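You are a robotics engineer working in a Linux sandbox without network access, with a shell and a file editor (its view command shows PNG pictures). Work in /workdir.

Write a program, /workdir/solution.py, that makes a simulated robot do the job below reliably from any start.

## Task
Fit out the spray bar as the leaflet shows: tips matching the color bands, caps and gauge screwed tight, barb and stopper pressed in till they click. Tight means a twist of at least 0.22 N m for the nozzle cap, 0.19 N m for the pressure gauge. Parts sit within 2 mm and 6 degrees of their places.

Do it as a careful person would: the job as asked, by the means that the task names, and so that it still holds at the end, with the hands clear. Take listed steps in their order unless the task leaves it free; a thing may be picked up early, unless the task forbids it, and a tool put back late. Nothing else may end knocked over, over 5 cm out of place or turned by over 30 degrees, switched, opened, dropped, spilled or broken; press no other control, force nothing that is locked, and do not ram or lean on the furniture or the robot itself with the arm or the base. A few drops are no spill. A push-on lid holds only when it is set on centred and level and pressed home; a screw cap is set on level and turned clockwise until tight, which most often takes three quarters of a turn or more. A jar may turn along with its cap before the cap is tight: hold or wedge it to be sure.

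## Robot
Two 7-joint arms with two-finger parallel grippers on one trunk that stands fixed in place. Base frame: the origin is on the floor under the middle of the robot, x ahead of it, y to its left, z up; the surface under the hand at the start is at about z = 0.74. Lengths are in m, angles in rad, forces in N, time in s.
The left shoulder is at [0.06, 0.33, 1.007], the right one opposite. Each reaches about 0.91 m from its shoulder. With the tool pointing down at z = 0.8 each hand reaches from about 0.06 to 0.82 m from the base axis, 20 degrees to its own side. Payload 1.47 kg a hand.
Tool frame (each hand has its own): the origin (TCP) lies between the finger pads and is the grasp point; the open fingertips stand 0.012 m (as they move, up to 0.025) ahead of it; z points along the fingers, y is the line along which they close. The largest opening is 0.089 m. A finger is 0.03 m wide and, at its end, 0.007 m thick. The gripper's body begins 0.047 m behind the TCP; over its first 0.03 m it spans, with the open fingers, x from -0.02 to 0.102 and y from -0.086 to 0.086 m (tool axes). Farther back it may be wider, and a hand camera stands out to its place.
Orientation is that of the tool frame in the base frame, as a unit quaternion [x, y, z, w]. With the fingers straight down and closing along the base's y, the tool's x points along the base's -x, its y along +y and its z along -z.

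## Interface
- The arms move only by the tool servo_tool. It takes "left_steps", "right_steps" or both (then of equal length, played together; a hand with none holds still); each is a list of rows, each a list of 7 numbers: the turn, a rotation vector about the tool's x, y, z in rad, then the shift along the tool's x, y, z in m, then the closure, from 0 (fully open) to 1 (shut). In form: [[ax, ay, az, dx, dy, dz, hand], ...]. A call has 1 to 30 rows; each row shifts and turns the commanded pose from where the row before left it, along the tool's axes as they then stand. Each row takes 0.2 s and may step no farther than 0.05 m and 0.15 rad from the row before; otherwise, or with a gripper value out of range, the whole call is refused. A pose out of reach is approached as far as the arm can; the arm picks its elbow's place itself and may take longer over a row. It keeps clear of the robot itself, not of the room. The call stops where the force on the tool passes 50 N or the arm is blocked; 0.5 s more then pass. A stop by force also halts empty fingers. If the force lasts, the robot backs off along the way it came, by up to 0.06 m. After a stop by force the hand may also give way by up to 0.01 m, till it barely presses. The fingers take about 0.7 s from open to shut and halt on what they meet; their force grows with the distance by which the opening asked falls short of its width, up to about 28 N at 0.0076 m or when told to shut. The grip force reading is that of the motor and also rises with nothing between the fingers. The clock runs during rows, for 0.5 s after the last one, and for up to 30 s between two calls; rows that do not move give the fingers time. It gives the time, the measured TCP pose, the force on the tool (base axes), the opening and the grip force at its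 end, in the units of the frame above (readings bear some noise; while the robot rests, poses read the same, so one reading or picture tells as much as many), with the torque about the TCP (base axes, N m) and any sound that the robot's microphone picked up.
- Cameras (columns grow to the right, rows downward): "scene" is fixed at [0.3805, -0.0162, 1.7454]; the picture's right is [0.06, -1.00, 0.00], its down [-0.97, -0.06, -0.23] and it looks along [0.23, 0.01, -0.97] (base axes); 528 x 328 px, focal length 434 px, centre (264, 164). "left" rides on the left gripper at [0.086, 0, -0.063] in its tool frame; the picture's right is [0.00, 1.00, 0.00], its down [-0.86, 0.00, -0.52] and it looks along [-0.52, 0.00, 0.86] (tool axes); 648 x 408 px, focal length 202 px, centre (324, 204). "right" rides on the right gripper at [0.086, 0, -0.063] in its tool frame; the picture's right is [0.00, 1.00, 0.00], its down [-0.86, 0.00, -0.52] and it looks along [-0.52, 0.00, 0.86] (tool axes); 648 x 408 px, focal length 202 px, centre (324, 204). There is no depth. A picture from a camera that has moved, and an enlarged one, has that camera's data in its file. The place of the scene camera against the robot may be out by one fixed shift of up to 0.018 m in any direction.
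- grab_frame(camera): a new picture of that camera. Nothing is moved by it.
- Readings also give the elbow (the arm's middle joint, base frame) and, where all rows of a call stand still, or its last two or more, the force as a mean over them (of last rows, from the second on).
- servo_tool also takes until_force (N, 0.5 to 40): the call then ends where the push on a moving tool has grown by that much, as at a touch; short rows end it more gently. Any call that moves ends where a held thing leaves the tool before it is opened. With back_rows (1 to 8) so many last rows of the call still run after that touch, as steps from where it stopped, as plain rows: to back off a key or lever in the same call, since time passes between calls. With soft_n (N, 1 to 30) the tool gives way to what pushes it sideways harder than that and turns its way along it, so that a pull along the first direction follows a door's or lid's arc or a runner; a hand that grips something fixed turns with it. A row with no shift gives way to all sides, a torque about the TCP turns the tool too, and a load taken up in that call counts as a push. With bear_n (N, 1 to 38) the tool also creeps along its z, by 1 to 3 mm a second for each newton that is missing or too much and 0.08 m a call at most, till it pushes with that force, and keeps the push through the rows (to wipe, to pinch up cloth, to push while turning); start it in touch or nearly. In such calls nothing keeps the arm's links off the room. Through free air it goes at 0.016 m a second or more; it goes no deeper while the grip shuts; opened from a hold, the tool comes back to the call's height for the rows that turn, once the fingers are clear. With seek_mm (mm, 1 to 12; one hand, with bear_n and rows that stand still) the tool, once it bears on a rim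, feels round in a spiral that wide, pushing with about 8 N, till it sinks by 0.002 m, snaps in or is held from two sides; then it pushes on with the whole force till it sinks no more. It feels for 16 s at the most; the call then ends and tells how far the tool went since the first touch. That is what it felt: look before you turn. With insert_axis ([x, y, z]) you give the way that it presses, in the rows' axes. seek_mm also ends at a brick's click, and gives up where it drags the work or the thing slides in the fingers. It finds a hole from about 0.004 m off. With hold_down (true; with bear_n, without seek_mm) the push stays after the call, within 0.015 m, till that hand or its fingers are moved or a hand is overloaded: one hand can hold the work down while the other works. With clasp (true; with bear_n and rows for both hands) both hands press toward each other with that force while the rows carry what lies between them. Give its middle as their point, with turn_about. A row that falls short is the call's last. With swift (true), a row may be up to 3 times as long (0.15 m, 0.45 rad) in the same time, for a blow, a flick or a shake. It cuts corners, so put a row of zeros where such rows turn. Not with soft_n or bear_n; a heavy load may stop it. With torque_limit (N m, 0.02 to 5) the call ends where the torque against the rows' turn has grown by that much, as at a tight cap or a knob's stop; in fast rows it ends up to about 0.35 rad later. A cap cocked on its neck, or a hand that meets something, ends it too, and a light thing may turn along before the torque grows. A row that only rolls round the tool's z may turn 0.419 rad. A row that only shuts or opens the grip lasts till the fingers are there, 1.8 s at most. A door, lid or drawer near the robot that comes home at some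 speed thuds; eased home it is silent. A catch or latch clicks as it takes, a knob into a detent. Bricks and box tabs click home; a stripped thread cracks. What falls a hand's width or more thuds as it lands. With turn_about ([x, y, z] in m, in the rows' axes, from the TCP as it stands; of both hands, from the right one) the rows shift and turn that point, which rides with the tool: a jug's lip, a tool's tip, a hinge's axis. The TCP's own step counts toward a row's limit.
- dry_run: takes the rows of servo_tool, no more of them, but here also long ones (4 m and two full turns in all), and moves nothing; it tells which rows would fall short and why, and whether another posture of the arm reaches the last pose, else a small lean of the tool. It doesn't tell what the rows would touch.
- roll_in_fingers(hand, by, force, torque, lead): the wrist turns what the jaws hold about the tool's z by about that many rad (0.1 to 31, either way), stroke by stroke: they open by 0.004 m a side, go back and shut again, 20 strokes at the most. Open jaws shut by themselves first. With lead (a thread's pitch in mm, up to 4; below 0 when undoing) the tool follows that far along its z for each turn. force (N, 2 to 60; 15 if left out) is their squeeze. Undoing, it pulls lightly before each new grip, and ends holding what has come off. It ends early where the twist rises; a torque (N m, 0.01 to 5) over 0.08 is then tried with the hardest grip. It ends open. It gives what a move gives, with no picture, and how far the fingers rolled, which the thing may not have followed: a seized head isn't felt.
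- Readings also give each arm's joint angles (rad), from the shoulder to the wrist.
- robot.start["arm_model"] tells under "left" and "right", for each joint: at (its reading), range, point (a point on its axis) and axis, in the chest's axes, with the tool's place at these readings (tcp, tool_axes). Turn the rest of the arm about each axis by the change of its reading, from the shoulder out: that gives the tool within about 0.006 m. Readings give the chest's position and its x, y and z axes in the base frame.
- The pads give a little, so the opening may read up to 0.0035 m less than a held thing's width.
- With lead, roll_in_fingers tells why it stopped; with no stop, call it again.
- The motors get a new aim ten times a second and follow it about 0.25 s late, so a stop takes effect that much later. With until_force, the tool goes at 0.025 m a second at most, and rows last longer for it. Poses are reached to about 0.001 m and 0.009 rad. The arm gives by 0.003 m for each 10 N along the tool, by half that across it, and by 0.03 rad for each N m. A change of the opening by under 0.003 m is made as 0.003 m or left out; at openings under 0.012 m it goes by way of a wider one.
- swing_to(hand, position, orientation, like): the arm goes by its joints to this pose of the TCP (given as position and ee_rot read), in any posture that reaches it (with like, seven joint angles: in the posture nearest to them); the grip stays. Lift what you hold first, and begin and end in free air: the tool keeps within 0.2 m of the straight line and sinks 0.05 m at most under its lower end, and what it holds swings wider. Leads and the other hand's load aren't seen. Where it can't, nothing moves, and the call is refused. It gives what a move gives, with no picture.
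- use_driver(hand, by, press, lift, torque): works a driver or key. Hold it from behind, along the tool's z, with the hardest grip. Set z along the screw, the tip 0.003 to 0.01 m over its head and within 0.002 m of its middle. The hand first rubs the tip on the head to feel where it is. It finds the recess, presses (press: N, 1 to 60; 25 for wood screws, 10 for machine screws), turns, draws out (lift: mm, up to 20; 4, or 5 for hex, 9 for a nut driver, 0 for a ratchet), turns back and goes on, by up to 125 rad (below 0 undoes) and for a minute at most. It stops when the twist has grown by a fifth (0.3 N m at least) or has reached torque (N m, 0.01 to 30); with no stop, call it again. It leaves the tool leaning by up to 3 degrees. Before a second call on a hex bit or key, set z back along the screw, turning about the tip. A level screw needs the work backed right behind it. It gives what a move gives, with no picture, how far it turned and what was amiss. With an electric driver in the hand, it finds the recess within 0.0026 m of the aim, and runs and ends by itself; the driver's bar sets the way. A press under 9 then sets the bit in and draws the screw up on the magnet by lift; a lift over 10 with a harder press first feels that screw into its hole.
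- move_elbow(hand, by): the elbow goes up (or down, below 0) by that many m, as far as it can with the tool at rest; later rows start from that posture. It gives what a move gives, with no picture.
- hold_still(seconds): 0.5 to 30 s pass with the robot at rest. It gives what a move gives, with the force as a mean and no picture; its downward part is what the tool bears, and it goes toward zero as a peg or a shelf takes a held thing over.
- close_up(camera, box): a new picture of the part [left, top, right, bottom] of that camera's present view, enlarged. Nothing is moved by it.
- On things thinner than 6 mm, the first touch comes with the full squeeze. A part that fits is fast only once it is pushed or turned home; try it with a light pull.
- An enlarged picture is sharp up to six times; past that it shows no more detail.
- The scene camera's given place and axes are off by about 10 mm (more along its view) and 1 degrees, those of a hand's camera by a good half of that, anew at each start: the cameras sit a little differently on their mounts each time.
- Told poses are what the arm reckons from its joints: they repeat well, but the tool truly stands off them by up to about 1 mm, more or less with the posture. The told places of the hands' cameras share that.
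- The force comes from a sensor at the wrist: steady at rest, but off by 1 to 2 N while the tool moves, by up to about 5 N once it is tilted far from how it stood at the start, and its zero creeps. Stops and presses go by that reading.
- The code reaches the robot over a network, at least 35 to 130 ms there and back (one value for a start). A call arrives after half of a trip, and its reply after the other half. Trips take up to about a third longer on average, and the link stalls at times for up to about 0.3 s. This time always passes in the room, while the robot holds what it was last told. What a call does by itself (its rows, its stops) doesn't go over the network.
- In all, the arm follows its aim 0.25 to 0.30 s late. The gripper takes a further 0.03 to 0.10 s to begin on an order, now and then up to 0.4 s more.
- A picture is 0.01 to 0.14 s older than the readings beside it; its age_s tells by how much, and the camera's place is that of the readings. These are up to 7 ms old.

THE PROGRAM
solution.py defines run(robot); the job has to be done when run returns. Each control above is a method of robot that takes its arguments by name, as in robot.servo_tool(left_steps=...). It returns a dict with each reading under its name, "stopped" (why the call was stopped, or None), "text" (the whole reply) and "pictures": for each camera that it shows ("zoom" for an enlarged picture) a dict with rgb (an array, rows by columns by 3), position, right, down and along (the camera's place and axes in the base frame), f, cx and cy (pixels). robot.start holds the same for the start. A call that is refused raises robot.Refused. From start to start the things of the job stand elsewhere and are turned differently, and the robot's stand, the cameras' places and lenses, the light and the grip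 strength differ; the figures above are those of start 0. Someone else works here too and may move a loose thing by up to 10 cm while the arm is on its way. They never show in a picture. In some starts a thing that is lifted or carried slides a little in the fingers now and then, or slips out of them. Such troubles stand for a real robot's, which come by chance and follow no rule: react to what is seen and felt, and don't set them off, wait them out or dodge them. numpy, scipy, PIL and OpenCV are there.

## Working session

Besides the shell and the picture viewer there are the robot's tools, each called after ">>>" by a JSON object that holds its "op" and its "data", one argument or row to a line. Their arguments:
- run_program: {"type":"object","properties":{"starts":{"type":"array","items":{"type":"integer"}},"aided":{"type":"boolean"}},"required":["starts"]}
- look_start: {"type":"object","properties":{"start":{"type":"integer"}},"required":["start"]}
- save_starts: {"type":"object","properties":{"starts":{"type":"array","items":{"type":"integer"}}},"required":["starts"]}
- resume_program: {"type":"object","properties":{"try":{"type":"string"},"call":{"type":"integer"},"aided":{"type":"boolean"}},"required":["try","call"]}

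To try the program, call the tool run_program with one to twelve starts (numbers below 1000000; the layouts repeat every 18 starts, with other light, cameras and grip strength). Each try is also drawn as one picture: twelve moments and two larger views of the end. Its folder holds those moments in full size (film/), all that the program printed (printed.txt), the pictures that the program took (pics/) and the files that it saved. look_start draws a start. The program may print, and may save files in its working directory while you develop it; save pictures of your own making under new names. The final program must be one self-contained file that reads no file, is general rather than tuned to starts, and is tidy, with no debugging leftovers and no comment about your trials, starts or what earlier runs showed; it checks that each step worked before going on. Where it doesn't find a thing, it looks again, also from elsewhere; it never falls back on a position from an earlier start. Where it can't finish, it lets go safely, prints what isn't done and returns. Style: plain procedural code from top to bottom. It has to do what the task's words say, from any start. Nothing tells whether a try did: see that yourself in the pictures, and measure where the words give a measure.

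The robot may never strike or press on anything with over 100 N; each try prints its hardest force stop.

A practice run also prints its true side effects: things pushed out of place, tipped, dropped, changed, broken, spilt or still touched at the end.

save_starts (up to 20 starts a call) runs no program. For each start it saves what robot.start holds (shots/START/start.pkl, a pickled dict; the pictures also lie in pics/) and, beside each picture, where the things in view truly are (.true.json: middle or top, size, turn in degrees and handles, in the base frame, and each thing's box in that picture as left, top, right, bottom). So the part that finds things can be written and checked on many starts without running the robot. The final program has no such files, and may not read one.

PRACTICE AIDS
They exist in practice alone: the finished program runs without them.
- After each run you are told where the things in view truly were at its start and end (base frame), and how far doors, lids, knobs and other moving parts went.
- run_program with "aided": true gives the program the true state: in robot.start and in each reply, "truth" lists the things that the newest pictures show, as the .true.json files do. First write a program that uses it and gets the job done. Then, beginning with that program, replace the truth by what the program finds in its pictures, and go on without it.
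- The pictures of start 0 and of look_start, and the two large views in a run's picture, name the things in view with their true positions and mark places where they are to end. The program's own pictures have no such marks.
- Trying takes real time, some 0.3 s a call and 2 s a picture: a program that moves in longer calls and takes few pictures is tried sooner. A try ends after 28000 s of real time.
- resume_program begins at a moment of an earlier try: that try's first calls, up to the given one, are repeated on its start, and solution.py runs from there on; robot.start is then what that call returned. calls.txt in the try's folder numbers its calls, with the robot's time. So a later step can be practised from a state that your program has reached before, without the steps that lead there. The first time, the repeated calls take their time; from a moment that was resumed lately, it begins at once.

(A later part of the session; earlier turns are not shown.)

```bash
cd /workdir && wc -l dev/src/*.py && cat dev/src/a_base.py
```

```text
  419 dev/src/a_base.py
  482 dev/src/b_vision.py
  285 dev/src/c_plan.py
   76 dev/src/d_look.py
  528 dev/src/e_job.py
   41 dev/src/z_log.py
 1831 total
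"""Fit out the spray bar: strainers, gaskets, tips, caps, gauge, then barb and stopper.

Every part is found and measured with the hand cameras.  The bar may stand beyond the reach of an
upright tool, so the hands work leaning outward, camera on top, and hold the parts at that slant.
A tool pose is a place, a heading (where the camera side points) and a lean; the jaws close level.
Lengths are in metres and angles in radians, except where a name or a comment says mm.
"""
import cv2
import numpy as np
from scipy.ndimage import gaussian_filter1d, map_coordinates, maximum_filter1d
from scipy.optimize import linear_sum_assignment
from scipy.spatial.transform import Rotation

MM = 0.001
DEG = np.pi / 180
UP = np.array([0.0, 0.0, 1.0])
TABLE = 0.74
TRAVEL_Z = 0.91
SIDE = {"left": 1, "right": -1}
OTHER = {"left": "right", "right": "left"}
FULL_OPEN = 0.0888
PLAIN_POSTURE = [0.1, 0.1, 0.0, 1.8, 0.0, 1.0, 0.0]
CAMERA_PLACE = np.array([0.086, 0.0, -0.063])
CAMERA_AXES = np.array([[0.0, -0.856, -0.517], [1.0, 0.0, 0.0], [0.0, -0.517, 0.856]])

arms = {}       # per hand: commanded pose, jaw closure, camera calibration
world = {}      # the robot, its last readings, and what has been seen of the table


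class Trouble(Exception):
    """A step did not work out; the text says how."""


# ---------------------------------------------------------------- geometry

def unit(v):
    return v / np.linalg.norm(v, axis=-1, keepdims=True)


def level(heading):
    return np.array([np.cos(heading), np.sin(heading), 0.0])


def wrap(angle):
    return (angle + np.pi) % (2 * np.pi) - np.pi


def across(a, b):
    """Distance between two places, seen from above."""
    return float(np.hypot(a[0] - b[0], a[1] - b[1]))


def tool_axes(heading, lean):
    x = np.cos(lean) * level(heading) + np.sin(lean) * UP
    z = np.sin(lean) * level(heading) - np.cos(lean) * UP
    return np.column_stack([x, np.cross(z, x), z])


def shoulder(hand):
    return np.array([0.06, 0.33 * SIDE[hand], 1.007])


def outward(hand, place):
    """Heading from the shoulder to a place."""
    way = place - shoulder(hand)
    return float(np.arctan2(way[1], way[0]))


def fingertip(opening):
    """How far the fingertips stand ahead of the TCP; they swing on links of 55 mm."""
    return np.sqrt(0.055 ** 2 - (opening / 2 - 0.009) ** 2) - 0.0299


# ---------------------------------------------------------------- motion

def ask(control, **arguments):
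    reply = getattr(world["robot"], control)(**arguments)
    if "left_position" in reply:
        world["readings"] = reply
        world["heard"] += reply.get("heard") or ""
    return reply


def reading(hand, name):
    return np.array(world["readings"][hand + "_" + name])


def tool_pose(hand):
    return reading(hand, "position"), Rotation.from_quat(reading(hand, "ee_rot")).as_matrix()


def opening(hand):
    return float(reading(hand, "gripper_width"))


def take_stock(hand):
    """Take the measured pose as the one that the tool is aimed at."""
    arm = arms[hand]
    arm["place"], arm["axes"] = tool_pose(hand)
    x, y, z = arm["axes"].T
    heading = arm["aim"][1] + wrap(np.arctan2(y[0], -y[1]) - arm["aim"][1])
    arm["aim"] = arm["place"], heading, float(np.arctan2(x[2], -z[2]))


def leg(start, end, stride=0.035, turn=0.12):
    """Poses along a straight way between two poses, eased at both ends."""
    span = max(np.linalg.norm(end[0] - start[0]) / stride, np.hypot(end[1] - start[1], end[2] - start[2]) / turn)
    count = max(1, int(np.ceil(span)))
    pace = np.ones(count) if count < 2 else np.r_[0.5, np.ones(count - 1), 0.5]
    return [tuple(a + share * (b - a) for a, b in zip(start, end)) for share in np.cumsum(pace) / pace.sum()]


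def aim(hand):
    return arms[hand]["aim"]


def rows_for(hand, poses):
    place, axes = arms[hand]["place"], arms[hand]["axes"]
    rows = []
    for next_place, heading, lean in poses:
        next_axes = tool_axes(heading, lean)
        turn = Rotation.from_matrix(axes.T @ next_axes).as_rotvec()
        rows.append(np.r_[turn, axes.T @ (next_place - place), arms[hand]["closure"]].tolist())
        place, axes = next_place, next_axes
    return rows


def follow(hand, poses, free=True, **options):
    """Play the poses; returns why the robot stopped short, or None.

    Rows are steps from the robot's own aim, which is not told.  While the tool is free, each
    measured pose improves the estimate of it.
    """
    arm = arms[hand]
    for first in range(0, len(poses), 30):
        batch = poses[first:first + 30]
        reply = ask("servo_tool", **{hand + "_steps": rows_for(hand, batch)}, **options)
        place, axes = batch[-1][0], tool_axes(*batch[-1][1:])
        trust = free * min(1.0, 0.4 + len(batch) / 25)
        measured, measured_axes = tool_pose(hand)
        turn = Rotation.from_matrix(axes.T @ measured_axes).as_rotvec()
        arm.update(aim=batch[-1], place=place + trust * (measured - place),
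                   axes=axes @ Rotation.from_rotvec(0.4 * free * turn).as_matrix())
        if reply["stopped"]:
            take_stock(hand)
            return reply["stopped"]
    return None


def off_pose(hand):
    """Whether the tool stands clearly off its aim."""
    place, axes = tool_pose(hand)
    turn = Rotation.from_matrix(axes.T @ tool_axes(*aim(hand)[1:])).magnitude()
    return np.linalg.norm(place - aim(hand)[0]) > 5 * MM or turn > 2 * DEG


def wrist_places(hand, places, axes):
    """Where the wrist's middle is for these tool poses."""
    along = axes[..., 2]
    flange = places - 0.247 * along
    back = shoulder(hand) - flange
    return flange + 0.076 * unit(back - along * (back * along).sum(-1, keepdims=True))


def stretch(hand, places, axes):
    """Distance from shoulder to wrist; the arm is straight at 0.649."""
    return np.linalg.norm(wrist_places(hand, places, axes) - shoulder(hand), axis=-1)


def within_reach(hand, pose):
    """The pose, drawn toward the shoulder as far as need be."""
    place, heading, lean = pose
    while stretch(hand, place, tool_axes(heading, lean)) > 0.638:
        place = place - 0.003 * level(outward(hand, place))
    return place, heading, lean


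def unwound(hand, pose):
    """The same pose with its heading counted so that the wrist is twisted least."""
    straight = outward(hand, pose[0])
    return pose[0], straight + wrap(pose[1] - straight), pose[2]


def raised(pose, by):
    return pose[0] + UP * by, pose[1], pose[2]


def orbit(pose, centre, by):
    """The pose turned about an upright line."""
    return centre + Rotation.from_rotvec(UP * by).apply(pose[0] - centre), pose[1] + by, pose[2]


def straighten(hand):
    """Rise and swing the arm back into its plain posture, elbow up."""
    start = aim(hand)
    follow(hand, [within_reach(hand, step) for step in leg(start, raised(start, max(0, 1.0 - start[0][2])), 0.025)])
    turn = Rotation.from_matrix(tool_axes(0.0, 10 * DEG)).as_quat()
    try:
        ask("swing_to", hand=hand, position=[0.58, 0.3 * SIDE[hand], 1.03], orientation=turn.tolist(), like=PLAIN_POSTURE)
        arms[hand]["aim"] = (start[0], 0.0, 0.0)
    except world["robot"].Refused as refusal:
        note("REFUSED", refusal)
    take_stock(hand)
    note("swing", reading(hand, "joint angles"))


def go_along(hand, poses):
    """Move through poses in free air; returns whether the tool has reached the last."""
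    stopped = follow(hand, [step for a, b in zip([aim(hand)] + poses, poses)
                            for step in (leg(a, b, 0.025) if np.linalg.norm(a[0] - b[0]) > 0.04 else [b])])
    if stopped:
        raise Trouble("the %s arm stopped on its way: %s" % (hand, stopped))
    arrived = not off_pose(hand)
    if not arrived:
        note("SHORT", (tool_pose(hand)[0] - aim(hand)[0]) / MM, reading(hand, "joint angles"))
        take_stock(hand)
    return arrived


def travel(hand, pose):
    """Go straight up and then across, above everything, to a pose or to the place over it."""
    end = unwound(hand, raised(pose, max(0, TRAVEL_Z - pose[0][2])))
    for attempt in range(3):
        if attempt == 2 or (np.abs(reading(hand, "joint angles"))[[0, 2, 4]] > (2.0, 1.6, 2.4)).any():
            straighten(hand)
        start = aim(hand)
        top = raised(start, max(0, TRAVEL_Z - start[0][2]))
        if go_along(hand, [top] + [within_reach(hand, step) for step in leg(top, end, 0.03, 0.1)[:-1]] + [end]):
            return
    raise Trouble("the %s arm does not reach its pose" % hand)


def creep(hand, place, force=5.0, slow=4 * MM):
    """Move straight to a place, the last bit slowly, and stop at a touch; returns whether one came."""
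    start, (_, heading, lean) = arms[hand]["place"], aim(hand)
    length = np.linalg.norm(place - start) + 1e-9
    way, fast = (place - start) / length, max(0, length - slow)
    marks = np.r_[np.linspace(0, fast, int(np.ceil(fast / (5 * MM))) + 1)[1:],
                  np.linspace(fast, length, int(np.ceil((length - fast) / MM)) + 1)[1:]]
    stopped = follow(hand, [(start + way * mark, heading, lean) for mark in marks], free=force < 6, until_force=force)
    if stopped and "force" not in stopped:
        raise Trouble("the %s arm stopped on its way: %s" % (hand, stopped))
    if stopped:
        reached = start + way * ((tool_pose(hand)[0] - start) @ way)
        arms[hand].update(place=reached, axes=tool_axes(heading, lean), aim=(reached, heading, lean))
    return bool(stopped)


def lower_to(hand, height, force=5.0, slow=4 * MM):
    return creep(hand, np.r_[aim(hand)[0][:2], height], force, slow)


def press(hand, force, seconds, **options):
    """Press straight down with that force and ease off again; returns the height reached under the load."""
    heading, lean = aim(hand)[1:]
    heights = []
    for push, time, ways in ((force, seconds, options), (2.0, 0.8 + force / 30, {"soft_n": 3.0})):
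        rows = [[0.0] * 6 + [arms[hand]["closure"]]] * round(time / 0.2)
        before = world["readings"]["clock"]
        reply = ask("servo_tool", **{hand + "_steps": rows}, bear_n=push, insert_axis=(-tool_pose(hand)[1][2]).tolist(), **ways)
        heights.append(tool_pose(hand)[0][2])
        note("bear", push, ways, round(reply["clock"] - before, 1), (tool_pose(hand)[0] - aim(hand)[0]) / MM, reading(hand, "wrist_force"), opening(hand) / MM, reply.get("heard") or "", (reply["stopped"] or "")[:90])
    take_stock(hand)
    arms[hand]["aim"] = aim(hand)[0], heading, lean
    return heights[0]


def glide(hand, *poses, stride=0.01):
    """Move through some poses in free air."""
    stopped = follow(hand, [step for a, b in zip((aim(hand),) + poses, poses) for step in leg(a, b, stride)])
    if stopped:
        raise Trouble("the %s arm stopped on its way: %s" % (hand, stopped))


def settle(hand, pose, within=0.4 * MM, tries=4):
    """Go to a pose close by, and nudge the tool till it reads that near it."""
    place, heading, lean = pose
    for attempt in range(tries):
        nudge = 0.25 * DEG * np.array([np.cos(2.4 * attempt), np.sin(2.4 * attempt)]) * (attempt > 0)
        glide(hand, (place, heading + nudge[0], lean + nudge[1]))
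        miss = place - tool_pose(hand)[0]
        if np.hypot(*miss[:2]) < within * (1 + attempt / tries) and abs(miss[2]) < 2.5 * within:
            return


def set_jaws(hand, gap):
    """Open or shut the jaws to that gap; returns the opening reached."""
    arms[hand]["closure"] = float(np.clip(1 - gap / FULL_OPEN, 0, 1))
    ask("servo_tool", **{hand + "_steps": [[0.0] * 6 + [arms[hand]["closure"]]]})
    return opening(hand)


def park(hand):
    travel(hand, (np.array([0.42, 0.50 * SIDE[hand], 1.0]), 20 * DEG * SIDE[hand], 10 * DEG))


# ---------------------------------------------------------------- pictures

def take_view(hand, box):
    """An enlarged picture from a hand camera, with the camera's calibrated pose."""
    picture = ask("close_up", camera=hand, box=[int(round(side)) for side in box])["pictures"]["zoom"]
    place, axes = tool_pose(hand)
    arm = arms[hand]
    return {"rgb": picture["rgb"].astype(np.float32), "f": picture["f"],
            "centre": np.array([picture["cx"], picture["cy"]]), "hand": hand,
            "eye": place + axes @ arm["eye"], "axes": axes @ arm["eye_axes"],
            "tool": (place, axes), "opening": opening(hand)}


def project(view, points):
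    local = (points - view["eye"]) @ view["axes"]
    return view["centre"] + view["f"] * local[..., :2] / local[..., 2:]


def on_plane(view, pixels, height):
    """Where the sight lines through these pixels meet a level plane."""
    flat = (np.asarray(pixels, float) - view["centre"]) / view["f"]
    rays = np.concatenate([flat, np.ones_like(flat[..., :1])], -1) @ view["axes"].T
    return view["eye"] + rays * (height - view["eye"][2]) / np.minimum(rays[..., 2:], -1e-3)


def view_of(hand, point, zoom):
    """A picture enlarged around a point of the room."""
    place, axes = tool_pose(hand)
    lens = arms[hand]["lens"]
    local = ((point - place) @ axes - arms[hand]["eye"]) @ arms[hand]["eye_axes"]
    half = lens["size"] / 2 / zoom
    middle = np.clip(lens["centre"] + lens["f"] * local[:2] / local[2], half, lens["size"] - half)
    return take_view(hand, np.r_[middle - half, middle + half])


def sample(image, pixels):
    return map_coordinates(image, [pixels[..., 1] - 0.5, pixels[..., 0] - 0.5], order=1, mode="nearest")


def in_picture(view, pixels, border):
    return ((pixels > border) & (pixels < np.array(view["rgb"].shape[1::-1]) - border)).all(-1)


def find_edges(image, pixels, normals, reach):
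    """Along each normal, the offset and the steepness of the image's steepest fall."""
    offsets = np.arange(-reach - 3, reach + 3.01, 0.5)
    profiles = sample(image, pixels[:, None] + offsets[:, None] * normals[:, None])
    fall = -2 * gaussian_filter1d(profiles, 2.0, axis=1, order=1)[:, 5:-5]
    best = fall[:, 1:-1].argmax(1) + 1
    before, peak, after = (fall[np.arange(len(best)), best + k] for k in (-1, 0, 1))
    fine = np.clip(0.5 * (before - after) / np.minimum(before - 2 * peak + after, -1e-9), -1, 1)
    return offsets[5:-5][best] + 0.5 * fine, peak * ((peak >= before) & (peak >= after))


def edge_equations(view, image, points, normals, pivot, reach, least):
    """How a shift and a turn about the pivot move an outline toward the picture's edges.

    Returns one row of six factors (pixels per metre and per radian) and one miss in pixels for
    each outline point that has an edge within reach.
    """
    pixels = project(view, points)
    misses, steepness = find_edges(image, pixels, normals, reach)
    local = (points - view["eye"]) @ view["axes"]
    pull = np.column_stack([normals, -(normals * local[:, :2]).sum(1) / local[:, 2]])
    pull = (pull * view["f"] / local[:, 2:]) @ view["axes"].T
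    good = (steepness > least) & in_picture(view, pixels, 4)
    return np.column_stack([pull, np.cross(points - pivot, pull)])[good], misses[good]


def robust_step(rows, misses, prior_rows, prior_misses, scale):
    """Least squares that lets stray edges go; the prior rows come in units of their spread."""
    step = np.zeros(rows.shape[1])
    for spread in (4 * scale, 2 * scale, scale, scale, scale):
        weights = 1 / (1 + ((misses - rows @ step) / spread) ** 2)
        step = np.linalg.solve((rows.T * weights) @ rows + prior_rows.T @ prior_rows,
                               (rows.T * weights) @ misses + prior_rows.T @ prior_misses)
    return step


# ---------------------------------------------------------------- camera calibration

def finger_outline(view):
    """Points on the finger edges that a hand's camera sees, and their normals in the picture."""
    face, tip = view["opening"] / 2, fingertip(view["opening"])
    lines = []
    for side in (-1, 1):
        lines += [((x, side * face, tip - 0.75 * MM), (1, 0, 0), (0, -side, 0))
                  for x in np.linspace(-10, 10, 14) * MM]
        lines += [((-14.7 * MM, side * face, tip - back), (0, 0, 1), (0, -side, 0))
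                  for back in np.linspace(5, 32, 18) * MM]
        lines += [((14.8 * MM, side * (face + out), tip - 0.9 * MM), (0, 1, 0), (0, 0, 1))
                  for out in np.linspace(2.5, 5.2, 6) * MM]
        lines += [((15.7 * MM, side * (face + 6.8 * MM), tip - back), (0, 0, 1), (0, side, 0))
                  for back in np.linspace(5, 18, 12) * MM if face > 30 * MM]
    points, tangents, outwards = (np.array(column, float) for column in zip(*lines))
    pixels = project(view, points)
    along = project(view, points + 0.1 * MM * tangents) - pixels
    normals = unit(np.column_stack([along[:, 1], -along[:, 0]]))
    side = np.sign(((project(view, points + 0.1 * MM * outwards) - pixels) * normals).sum(1))
    return points, normals * side[:, None]


def calibrate(hand):
    """Find how the camera sits on the hand from its view of the hand's own fingers."""
    views = []
    for gap, boxes in ((0.02, [(243, 204, 405, 306)]), (FULL_OPEN, [(170, 220, 332, 322), (316, 220, 478, 322)])):
        set_jaws(hand, gap)
        views += [take_view(hand, box) for box in boxes]
    eye, axes = CAMERA_PLACE, unit(CAMERA_AXES.T).T
    pivot = np.array([0.0, 0.0, 0.015])
    for reach in (70, 50, 30, 16, 8, 4, 3, 3):
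        found = []
        for view in views:
            view = dict(view, eye=eye, axes=axes)
            darkness = -view["rgb"][..., 2] / np.percentile(view["rgb"][..., 2], 75)
            found.append(edge_equations(view, darkness, *finger_outline(view), pivot, reach, 0.06))
        rows, misses = (np.concatenate(column) for column in zip(*found))
        steady = np.diag([1 / 0.01] * 3 + [1 / (0.1 * DEG if reach > 20 else 2 * DEG)] * 3) * max(1, reach / 4)
        step = robust_step(rows, misses, steady, np.zeros(6), max(0.4, reach / 12))
        back = Rotation.from_rotvec(-step[3:]).as_matrix()
        eye, axes = pivot + back @ (eye - pivot - step[:3]), back @ axes
    arms[hand].update(eye=eye, eye_axes=axes, table=np.median(chroma(views[0]["rgb"][:80]), (0, 1)))
    return np.sum(np.abs(misses) < 1.5) > 100
```

```bash
cd /workdir && cat dev/src/b_vision.py
```

```text
# ---------------------------------------------------------------- shapes and colours

RING = np.array([level(turn) for turn in np.linspace(0, 2 * np.pi, 36, endpoint=False)])


def drum(bottom, top, radius, top_radius=None):
    """Corner points of a round piece; sizes in mm."""
    return np.r_[RING * radius + UP * bottom, RING * (top_radius or radius) + UP * top] * MM


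def block(xs, ys, zs):
    """Corner points of a box; limits in mm."""
    return np.array([(x, y, z) for x in xs for y in ys for z in zs]) * MM


# Limits on (log red/green, log blue/green, log brightness), each taken against the table's:
# three weights, the least sum, and the sum's margin in a plain case.
COLOURS = {
    "yellow": [(0, -1, 0, 0.21, 0.35), (-1, -1, 0, 0.09, 0.15), (1, 0, 0, -0.12, 0.15)],
    "wood": [(0, -1, 0, 0.3, 0.25), (1, 0, 0, 0.12, 0.12)],
    "orange": [(1, 0.3, 0, 0.33, 0.2), (0, -1, 0, 0.27, 0.2), (1, 1, 0, -0.12, 0.15)],
    "red": [(1, 0, 0, 0.45, 0.45), (0, 1, 0, -0.33, 0.12), (1, -2, 0, 0.3, 0.3)],
    "green": [(-1, -1, 0, 0.45, 0.45), (-1, 0, 0, 0.1, 0.2)],
    "blue": [(-1, 1, 0, 0.28, 0.28), (0, 1, 0, 0.1, 0.15)],
    "purple": [(1, 1, 0, 0.4, 0.4), (0, 1, 0, 0.15, 0.15), (1, 0, 0, 0.1, 0.15)],
    "black": [(0.7, -0.7, -1, 0.28, 0.25), (1, 0, 0, -0.04, 0.06), (-1, 0, 0, -0.4, 0.1), (0, 1, 0, -0.35, 0.1)],
    "paper": [(0, 0.4, 1, 0.05, 0.2), (0, 1, 0, -0.45, 0.1), (1, -1, 0, 0.12, 0.08)],
    "white": [(1.2, -1.2, 1, 0.28, 0.3), (0, 1, 0, -0.5, 0.1), (1, -1, 0, 0.08, 0.08), (-1, 0, 0, -0.45, 0.1)],
}

# Per kind: its colour, the pieces in that colour, its other pieces, and the tilts at which it rests,
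# the usual one first.  Heights count from the end that goes in first.
TIP = [drum(0, 4, 9.2), drum(4, 18, 6.5), drum(18, 20, 6.5, 4.5)]
KINDS = {
    "strainer": ("yellow", [drum(23.7, 26.6, 9.15), drum(0, 2, 6.3)], [drum(2, 23.7, 6.15)], (0, 83, 180)),
    "gasket": ("orange", [drum(0, 4, 9.15)], [], (0, 36)),
    "green tip": ("green", TIP, [], (0, 101, 180)),
    "yellow tip": ("yellow", TIP, [], (0, 101, 180)),
    "blue tip": ("blue", TIP, [], (0, 101, 180)),
    "red tip": ("red", TIP, [], (0, 101, 180)),
    "cap": ("black", [drum(0, 17, 16.6)], [], (0, 90)),
    "gauge": ("white", [drum(44, 44.5, 23.5)], [drum(22, 44, 25), drum(0, 22, 6.6)], (0, 50)),
    "barb": ("white", [drum(0.4, 34, 7.9), drum(14, 26, 13)] + [drum(low, low + 8, 9.2, 7.6) for low in (34, 42, 50)], [], (97, 0)),
    "stopper": ("purple", [drum(0, 13, 5.9), drum(13, 29, 11.8)], [], (90, 0, 180)),
    "peg rack": ("wood", [block((-16, 16), (-97.5, 97.5), (0, 6))], [], (0,)),
    "strainer rack": ("wood", [block((-16.5, 16.5), (-100, 100), (0, 12))], [], (0,)),
    "fitting rack": ("wood", [block((-20, 20), (-82.5, 82.5), (0, 15))], [], (0,)),
    "nozzle": ("bore", [drum(-1, -1, 9.55)], [], ()),
    "inlet": ("bore", [drum(-1.2, -1.2, 8.2)], [], ()),
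    "gauge port": ("bore", [drum(-1.2, -1.2, 6.85)], [], ()),
    "flush port": ("bore", [drum(-1.2, -1.2, 6.2)], [], ()),
}
HOLES = {"gasket": drum(0, 4, 4.7)}
LOOSE, RACKS = tuple(KINDS)[:10], tuple(KINDS)[10:13]
PEG_PLACES = (-0.075, -0.025, 0.025, 0.075)
PEG = [drum(6, 15, 7), drum(15, 19, 4)]
BANDS = ("green", "yellow", "blue", "red")

# The bar's ports: kind, place along the bar and height of the rim over the table, in mm.
PORTS = [("inlet", 220, 61), ("gauge port", 150, 61), ("nozzle", 75, 80), ("nozzle", 0, 80), ("nozzle", -75, 80),
         ("nozzle", -150, 80), ("flush port", -215, 61)]
STANDS = (-112.5, 112.5)
BAR = ([block((-13, 13), (-246, 246), (13, 33)), block((-9, 9), (-246, 246), (33, 39))]
       + [block((-44, 44), (y - 11, y + 11), (0, 9)) for y in STANDS]
       + [block((-19, 19), (y - 9, y + 9), (9, 49)) for y in STANDS]
       + [drum(9, 13, 6) + np.array([x, y, 0]) * MM for x in (-32, 32) for y in STANDS]
       + [block((-17, 17), (y - 17, y + 17), (9, 43)) for _, y, _ in PORTS]
       + [drum(43, rim, 13.3) + np.array([0, y, 0]) * MM for _, y, rim in PORTS])


def placed(thing, pieces):
    return [thing["foot"] + piece @ thing["axes"].T for piece in pieces]


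def solid(thing):
    return placed(thing, KINDS[thing["kind"]][1] + KINDS[thing["kind"]][2])


def radius_of(kind):
    return max(piece[:, 0].max() for piece in KINDS[kind][1] + KINDS[kind][2])


def middle(thing):
    points = np.concatenate(solid(thing))
    heights = (points - thing["foot"]) @ thing["axes"][:, 2]
    return thing["foot"] + thing["axes"][:, 2] * (heights.min() + heights.max()) / 2


def resting(kind, tilt, heading, floor):
    """A thing of that kind over the origin, tilted toward the heading and touching the floor."""
    thing = {"kind": kind, "foot": np.zeros(3), "axes": Rotation.from_euler("yz", [tilt, heading]).as_matrix()}
    thing["foot"] = UP * (floor - np.concatenate(solid(thing))[:, 2].min())
    return thing


def gripper_pieces(gap):
    """The gripper's boxes in the tool frame; the two finger plates come first."""
    face, tip = gap / 2 / MM, fingertip(gap) / MM
    fingers = [((-15.5, 15.5), (0, 7), (-42, -0.5)), ((-9, 9), (7, 12.5), (-42, -6)), ((-16, 16), (0, 20), (-75, -40)),
               ((-8, 8), (15, 38), (-80, -48)), ((-8, 8), (15, min(58, 88 - face)), (-90, -60))]
    return ([block(xs, side * (face + np.array(ys)), tip + np.array(zs)) for xs, ys, zs in fingers for side in (-1, 1)]
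            + [block((-20, 22), (-52, 52), (-77, -47)), block((-29, 29), (-52, 52), (-100, -77)),
               block((-38, 38), (-52, 52), (-160, -100)), block((-58, -33), (-16, 16), (-118, -83)),
               block((22, 112), (-16, 16), (-100, -57)), block((-50, 50), (-50, 50), (-300, -160))])


def chroma(rgb):
    logs = np.log(rgb + 6)
    return np.stack([logs[..., 0] - logs[..., 1], logs[..., 2] - logs[..., 1]], -1)


def tones(view):
    """Hue and brightness of each pixel against the table's."""
    if "tones" not in view:
        glare = (view["rgb"][..., :2].min(2) > 252) * np.clip((240 - view["rgb"][..., 2]) / 20, 0, 1)
        rgb = cv2.GaussianBlur(view["rgb"] + glare[..., None] * np.float32([64, 64, 0]), (0, 0), 0.6)
        hue, light = chroma(rgb), np.log(rgb + 6).mean(2)
        table = arms[view["hand"]]["table"]
        for width in (0.12, 0.06):
            bare = (np.abs(hue - table).max(2) < width) & (light > 3.7)
            table = np.median(hue[bare], 0) if bare.mean() > 0.03 else table
        usual = np.median(light[bare]) if bare.any() else np.median(light)
        bare = (bare & (np.abs(light - usual) < 0.35)).astype(np.float32)
        lit, share = (cv2.blur(cv2.blur(image, (91, 91)), (91, 91)) for image in (bare * (light - usual), bare))
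        view["tones"] = np.dstack([hue - table, light - usual - lit / (share + 0.05)]).astype(np.float32)
    return view["tones"]


def likeness(view, colour):
    """How well each pixel matches a colour: about 1 where it does, below 0 where it doesn't."""
    if colour not in view:
        limits = np.array(COLOURS[colour], np.float32)
        view[colour] = ((tones(view) @ limits[:, :3].T - limits[:, 3]) / limits[:, 4]).min(2)
    return view[colour]


def contrast(view, colour):
    """An image in which things of that colour stand out with true edges."""
    if (colour,) not in view:
        view[colour,] = tones(view) @ np.float32(COLOURS[colour][0][:3]) / COLOURS[colour][0][4]
    return view[colour,]


def covered(view, pieces):
    """The pixels that these pieces take up."""
    mask = np.zeros(view["rgb"].shape[:2], np.uint8)
    for piece in pieces:
        if ((piece - view["eye"]) @ view["axes"][:, 2]).min() > 0.01:
            cv2.fillConvexPoly(mask, cv2.convexHull(project(view, piece).astype(np.int32)), 1)
    return mask > 0


def own_fingers(view):
    if "fingers" not in view:
        place, axes = view["tool"]
        mask = covered(view, placed({"foot": place, "axes": axes}, gripper_pieces(view["opening"])[:10]))
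        view["fingers"] = cv2.dilate(mask.astype(np.uint8), np.ones((7, 7), np.uint8)) > 0
    return view["fingers"]


def pixels_per_mm(view, point):
    return view["f"] * MM / ((point - view["eye"]) @ view["axes"][:, 2])


# ---------------------------------------------------------------- fitting shapes to pictures

def outline(view, pieces, plain=()):
    """Points on the outline of some convex pieces, and the outline's normals in the picture.

    The plain pieces have no outline of their own; they only hide what lies behind them.
    """
    hulls, points, normals, owners = [], [], [], []
    for number, piece in enumerate(list(pieces) + list(plain)):
        corners = cv2.convexHull(project(view, piece).astype(np.float32), returnPoints=False)[:, 0]
        loop = piece[np.r_[corners, corners[0]]]
        flat = project(view, loop)
        sides = np.diff(flat, axis=0)
        facing = unit(np.column_stack([sides[:, 1], -sides[:, 0]]) + 1e-12)
        way = np.r_[0, np.cumsum(np.linalg.norm(sides, axis=1))]
        stops = np.arange(0.5, way[-1], max(1.0, way[-1] / 150, pixels_per_mm(view, piece[0])))
        hulls.append((facing, (facing * flat[:-1]).sum(1), np.linalg.norm(piece.mean(0) - view["eye"])))
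        points.append(np.column_stack([np.interp(stops, way, column) for column in loop.T]))
        normals.append(facing[np.searchsorted(way, stops) - 1])
        owners.append(np.full(len(stops), number))
    points, normals, owners = np.concatenate(points), np.concatenate(normals), np.concatenate(owners)
    beside, depths = project(view, points) + normals, np.array([hull[2] for hull in hulls])[owners]
    free = (owners < len(pieces)) & in_picture(view, beside, 3) & (sample(own_fingers(view), beside) == 0)
    for number, (facing, limits, depth) in enumerate(hulls):
        if number < len(pieces):
            free &= (owners == number) | ((beside @ facing.T - limits).max(1) > 0)
        else:
            free &= (depths < depth) | (((beside - 4 * normals) @ facing.T - limits).max(1) > 0)
    return points[free], normals[free]


def outline_of(view, thing):
    """A thing's outline, with that of any hole through it."""
    points, normals = outline(view, *(placed(thing, pieces) for pieces in KINDS[thing["kind"]][1:3]))
    rims = placed(thing, np.split(HOLES[thing["kind"]], 2)) if thing["kind"] in HOLES else []
    for rim, other in zip(rims, rims[::-1]):
        pixels, beyond = project(view, rim), project(view, other)
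        shown = np.array([inside(pixel, beyond) > 0 for pixel in pixels]) & (sample(own_fingers(view), pixels) == 0)
        points, normals = np.r_[points, rim[shown]], np.r_[normals, unit(pixels.mean(0) - pixels[shown])]
    return points, normals


def fit(view, thing, freedom, reaches):
    """Move a thing till its outline lies on the picture's edges, and note from 0 to 1 how well it does.

    Each row of freedom is a shift and a turn by which the thing may well be off; reaches are in mm.
    """
    colour, pieces = KINDS[thing["kind"]][:2]
    image, thing, freedom = contrast(view, colour), dict(thing), np.array(freedom)
    total, stiff = np.zeros(len(freedom)), 3 * np.eye(len(freedom))
    for reach in reaches:
        pivot = np.concatenate(placed(thing, pieces)).mean(0)
        scale = pixels_per_mm(view, pivot)
        rows, misses = edge_equations(view, image, *outline_of(view, thing), pivot, max(1.5, reach * scale), 0.05)
        step = robust_step(rows @ freedom.T, misses, stiff, -stiff @ total, max(0.5, reach * scale / 5))
        total += step
        move = step @ freedom
        turn = Rotation.from_rotvec(move[3:]).as_matrix()
        thing.update(foot=pivot + move[:3] + turn @ (thing["foot"] - pivot), axes=turn @ thing["axes"])
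    points, normals = outline_of(view, thing)
    if len(points) < 12:
        return dict(thing, match=0.0)
    pixels = project(view, points)
    misses, steepness = find_edges(image, pixels, normals, max(2.0, 1.5 * scale))
    filled = sample(likeness(view, colour), pixels - max(1.5, scale) * normals) > 0
    return dict(thing, match=float(np.mean(filled * (steepness > 0.06) / (1 + (misses / max(1.0, 0.7 * scale)) ** 2))))


def shift(way, size):
    return np.r_[np.array(way) * size, 0, 0, 0]


def twist(way, size):
    return np.r_[0, 0, 0, np.array(way) * size]


ON_A_FLOOR = [shift((1, 0, 0), 0.02), shift((0, 1, 0), 0.02), twist(UP, 0.7)]


def pegs():
    return [{"foot": rack["foot"] + rack["axes"][:, 1] * along, "axes": rack["axes"]}
            for rack in world["racks"] if rack["kind"] == "peg rack" for along in PEG_PLACES]


def floor_at(place):
    """Height of the table or rack under a place."""
    for rack in world["racks"]:
        size = KINDS[rack["kind"]][1][0].max(0)
        if (np.abs((place - rack["foot"]) @ rack["axes"])[:2] < size[:2]).all():
            return TABLE + size[2]
    return TABLE


def ways_to_rest(view, kind, pixel, heading):
    """The poses in which a thing of that kind could show at this pixel, the usual ones first."""
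    spot = on_plane(view, pixel, TABLE + 0.012)
    floor = TABLE if kind in RACKS else floor_at(spot)
    if kind == "gasket":
        peg = min(pegs(), key=lambda peg: across(peg["foot"], spot), default=None)
        away = across(peg["foot"], spot) if peg else 1.0
        poses = [(0, 0, TABLE + 0.015)] * (away < 0.007) + [(0, 0, floor)] * (away > 0.0135)
        if 0.007 <= away < 0.0165:
            poses.append((36 * DEG, np.arctan2(*(spot - peg["foot"])[1::-1]), floor))
        groups = [poses]
    elif kind in RACKS:
        groups = [[(0, heading + np.pi / 2, floor)]]
    else:
        turns = 8 if kind == "stopper" else 2
        groups = [[(tilt * DEG, heading + 2 * np.pi * turn / turns, floor) for turn in range(turns if tilt % 180 else 1)]
                  for tilt in KINDS[kind][3]]
    for group in groups:
        things = [resting(kind, *pose) for pose in group]
        for thing in things:
            centre = placed(thing, KINDS[kind][1])[0].mean(0) if KINDS[kind][2] else middle(thing)
            thing["foot"] = thing["foot"] + on_plane(view, pixel, centre[2]) - centre
        yield things


def blobs(view, mask, least, most):
    """Middle pixel and heading of the long side for each patch whose area, in square mm, is in range."""
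    count, labels, stats, centres = cv2.connectedComponentsWithStats(mask.astype(np.uint8))
    for label in range(1, count):
        spot = on_plane(view, centres[label], TABLE)
        area = stats[label, cv2.CC_STAT_AREA] / pixels_per_mm(view, spot) ** 2
        if least < area < most and 0.27 < spot[0] < 0.98 and abs(spot[1]) < 0.62:
            ground = on_plane(view, np.argwhere(labels == label)[::3, ::-1], TABLE)[:, :2]
            long_side = np.linalg.eigh(np.cov(ground.T))[1][:, 1]
            yield centres[label] + 0.5, np.arctan2(long_side[1], long_side[0])


def cores(view, mask, radius):
    """What stays of a mask's patches, their holes filled, when that many mm are pared off."""
    filled = np.zeros(mask.shape, np.uint8)
    cv2.drawContours(filled, cv2.findContours(mask.astype(np.uint8), cv2.RETR_EXTERNAL, cv2.CHAIN_APPROX_SIMPLE)[0], -1, 1, -1)
    scale = pixels_per_mm(view, on_plane(view, np.array(mask.shape[::-1]) / 2, TABLE))
    return cv2.distanceTransform(filled, cv2.DIST_L2, 5) > radius * scale


def find(view, kind, hidden):
    """The poses in which things of a kind would explain what the view shows outside the hidden pixels."""
    colour, pieces = KINDS[kind][:2]
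    mask = (likeness(view, colour) > 0) & ~hidden
    if kind in RACKS:
        spots = list(blobs(view, cores(view, mask, 3), 3000, 10000))
    else:
        pare = {"cap": 11, "gauge": 12, "barb": 3, "gasket": 0, "strainer": 1}.get(kind, 2)
        spots = list(blobs(view, cores(view, mask, pare), 15, 2500 if colour in ("white", "black") else 900))
    found = []
    for pixel, heading in spots:
        for rank, things in enumerate(ways_to_rest(view, kind, pixel, heading)):
            tries = [fit(view, thing, ON_A_FLOOR, (7, 4, 2, 1.2)) for thing in things]
            for thing in sorted(tries, key=lambda thing: -thing["match"])[:2]:
                if thing["match"] > 0.3 and in_picture(view, project(view, np.concatenate(placed(thing, pieces))), 2).all():
                    sight = unit(view["eye"] - thing["foot"])[2] * pixels_per_mm(view, thing["foot"]) ** 0.25
                    found.append(dict(thing, rank=rank, worth=thing["match"] * sight, view=view, pixel=pixel))
    return found


def inside(point, points):
    """How far a point lies inside the hull of some points in the plane."""
    return cv2.pointPolygonTest(cv2.convexHull(points.astype(np.float32)), (point[0], point[1]), True)


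def overlap(thing, other):
    """Whether a thing's middle lies on or right beside another thing, seen from above."""
    return inside(middle(thing), np.concatenate(solid(other))[:, :2]) > -0.65 * radius_of(thing["kind"])


def best_of(things):
    """The things whose place on the table and in the picture no better seen one takes."""
    kept = []
    for thing in sorted(things, key=lambda thing: -thing["worth"]):
        view, pixel = thing.pop("view"), thing.pop("pixel")
        if not any(overlap(thing, other) or inside(pixel, project(view, np.concatenate(solid(other)))) > 0 for other in kept):
            kept.append(thing)
    return kept


# ---------------------------------------------------------------- what stands on the table

GRID = np.stack(np.meshgrid(np.arange(0.3, 1.0, 0.002), np.arange(-0.62, 0.62, 0.002), [0.0], indexing="ij"), -1)[:, :, 0]


def from_above(view, image, height):
    """An image laid out on the grid, and the cells that the view holds."""
    pixels = project(view, GRID + UP * height)
    return sample(image, pixels), in_picture(view, pixels, 2)


def leaflet_pixels(view):
    """The pixels of any wide sheet of paper."""
    paper = cv2.morphologyEx((likeness(view, "paper") > 0).astype(np.uint8), cv2.MORPH_CLOSE, np.ones((5, 5), np.uint8))
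    mask = np.zeros(paper.shape, np.uint8)
    for contour in cv2.findContours(paper, cv2.RETR_EXTERNAL, cv2.CHAIN_APPROX_SIMPLE)[0]:
        ground = on_plane(view, contour[:, 0], TABLE)
        if cv2.contourArea(ground[:, :2].astype(np.float32)) > 0.006 and ground[:, 0].mean() > 0.75 > 1.3 * abs(ground[:, 1].mean()):
            cv2.fillConvexPoly(mask, cv2.convexHull(contour), 1)
    return mask > 0


def find_leaflet(views):
    """Slabs that step back and up over the leaning leaflet."""
    hides, shows = np.zeros((2,) + GRID.shape[:2], bool)
    for view in views:
        paper, seen = from_above(view, leaflet_pixels(view).astype(np.float32), TABLE)
        hides |= seen & (paper > 0.5)
        shows |= seen & (paper < 0.5) & (from_above(view, np.abs(tones(view)[..., :2]).max(2), TABLE)[0] < 0.07)
    cells = GRID[cv2.morphologyEx((hides & ~shows).astype(np.uint8), cv2.MORPH_OPEN, np.ones((3, 3), np.uint8)) > 0]
    if not len(cells):
        return []
    rim = cells[cv2.convexHull(cells[:, :2].astype(np.float32), returnPoints=False)[:, 0]]
    return [np.r_[rim + (0.014 * step, 0, TABLE + 0.045 * step), rim + (0.014 * step, 0, TABLE + 0.045 * (step + 1))]
            for step in range(7)]


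def find_racks(views):
    """The wooden racks; the one for the gaskets has pegs where the other has dark holes."""
    racks = []
    for view in views:
        for rack in [rack for kind in RACKS for rack in find(view, kind, leaflet_pixels(view))]:
            spots = [drum(10, 10, 4) + np.array([0, along, 0]) for along in PEG_PLACES]
            top, holes = (np.median(tones(view)[covered(view, placed(rack, pieces)), 2]) for pieces in (KINDS[rack["kind"]][1], spots))
            holed = holes < top - 0.55
            racks.append(rack if rack["kind"] == "fitting rack" else dict(rack, kind="strainer rack" if holed else "peg rack"))
    racks = best_of(racks)
    return [rack for number, rack in enumerate(racks) if rack["kind"] not in [other["kind"] for other in racks[:number]]]


def band_colours(views, bar):
    """How much of each band colour shows around the neck of each nozzle."""
    shares = np.zeros((4, len(BANDS)))
    for view in views:
        for row, (_, along, _) in enumerate(PORTS[2:6]):
            neck = covered(view, placed(bar, [drum(43, 55, 17) + np.array([0, along, 0]) * MM]))
            shares[row] += [(likeness(view, colour)[neck] > 0).sum() for colour in BANDS]
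    return shares


def fit_bar(views, bar):
    """The bar shifted to where its bores show darkest within their rims, with that score."""
    shifts = np.array([(x, y, 0) for x in range(-18, 19, 2) for y in range(-8, 9, 2)]) * MM
    scores = np.zeros(len(shifts))
    for view in views:
        for kind, along, rim in PORTS:
            centre = bar["foot"] + (bar["axes"][:, 1] * along + UP * rim) * MM
            if in_picture(view, project(view, centre), 30):
                for sign, radius in ((1, 11.5), (-1, radius_of(kind) / MM - 2)):
                    pixels = project(view, centre + shifts[:, None] + RING[::2] * radius * MM)
                    scores += sign * np.clip(sample(tones(view)[..., 2], pixels), -0.8, 0).mean(1)
    return dict(bar, foot=bar["foot"] + shifts[scores.argmax()], score=scores.max())


def find_stands(views):
    """The bar's middle and turn, by the red feet of its two stands; None if they don't show."""
    layers = [from_above(view, ((likeness(view, "red") > 0) & ~leaflet_pixels(view)).astype(np.float32), TABLE + 0.008)
              for view in views]
    red = sum(layer * seen for layer, seen in layers) / np.maximum(1, sum(seen for _, seen in layers))
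    offsets = np.moveaxis(np.mgrid[-70:71, -70:71] * 2.0, 0, -1)
    tries = []
    for turn in np.arange(-90, 90, 3) * DEG:
        x, y = np.abs(offsets @ level(turn)[:2]), np.abs(np.abs(offsets @ level(turn + np.pi / 2)[:2]) - STANDS[1])
        feet, around = (20 < x) & (x < 44) & (y < 11), (20 < x) & (x < 52) & (y < 19)
        score = cv2.filter2D(red.astype(np.float32), -1, (1.5 * feet - 0.5 * around) / feet.sum(), borderType=cv2.BORDER_CONSTANT)
        tries.append((score.max(), turn, GRID[np.unravel_index(score.argmax(), score.shape)] + UP * TABLE))
    score, turn, foot = max(tries, key=lambda entry: entry[0])
    return (foot, turn) if score > 0.2 else None


def find_ports(views, foot, turn):
    """The bar the right way round, and its ports with the colours of their bands; None if these don't show."""
    ends = [max((fit_bar(views, {"foot": foot, "axes": Rotation.from_euler("z", turn + half + off * DEG).as_matrix()})
                 for off in np.arange(-4, 4.1, 0.5)), key=lambda bar: bar["score"]) for half in (0, np.pi)]
    for bar in sorted(ends, key=lambda bar: -bar["score"]):
        shares = band_colours(views, bar)
        rows, colours = linear_sum_assignment(np.sqrt(shares), maximize=True)
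        if shares[rows, colours].min() > 25:
            bands = [None, None] + [BANDS[colour] for colour in colours] + [None]
            return bar, [{"kind": kind, "band": band, "axes": bar["axes"], "holds": [],
                          "foot": bar["foot"] + (bar["axes"][:, 1] * along + UP * rim) * MM}
                         for band, (kind, along, rim) in zip(bands, PORTS)]
    return None


def fitted_pieces():
    """The bar with all that has been fitted to it."""
    return placed(world["bar"], BAR) + [piece for port in world["ports"] for part in port["holds"] for piece in solid(part)]


def out_of_sight(view):
    """The pixels in which no loose part can show."""
    if "hidden" not in view:
        hidden = own_fingers(view) | leaflet_pixels(view) | covered(view, world["leaflet"][:1] + fitted_pieces())
        view["hidden"] = cv2.dilate(hidden.astype(np.uint8), np.ones((3, 3), np.uint8)) > 0
    return view["hidden"]


def in_plain_sight(view, part):
    pixels = project(view, np.concatenate(solid(part)))
    return in_picture(view, pixels, 8).all() and sample(out_of_sight(view), pixels).mean() < 0.25


def find_parts(views):
    """The loose parts that some views show; each is judged by all the views that have it in plain sight."""
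    nearby = [shift((1, 0, 0), 0.002), shift((0, 1, 0), 0.002), twist(UP, 0.05)]
    parts = []
    for view in views:
        wood = cv2.dilate(covered(view, [solid(rack)[0] for rack in world["racks"]]).astype(np.uint8), np.ones((5, 5), np.uint8)) > 0
        wood &= tones(view)[..., 1] < -0.25
        for kind in LOOSE:
            for part in find(view, kind, out_of_sight(view) | (wood & (KINDS[kind][0] in ("yellow", "white")))):
                matches = [fit(other, part, nearby, (2.5, 1.2))["match"] for other in views
                           if other is not view and in_plain_sight(other, part)]
                agreed = (part["match"] + sum(matches) + 0.2) / (len(matches) + 1.4) - 0.08 * part["rank"]
                if agreed > 0.33:
                    parts.append(dict(part, agreed=agreed, worth=agreed + 0.1 * part["worth"]))
    return best_of(parts)
```

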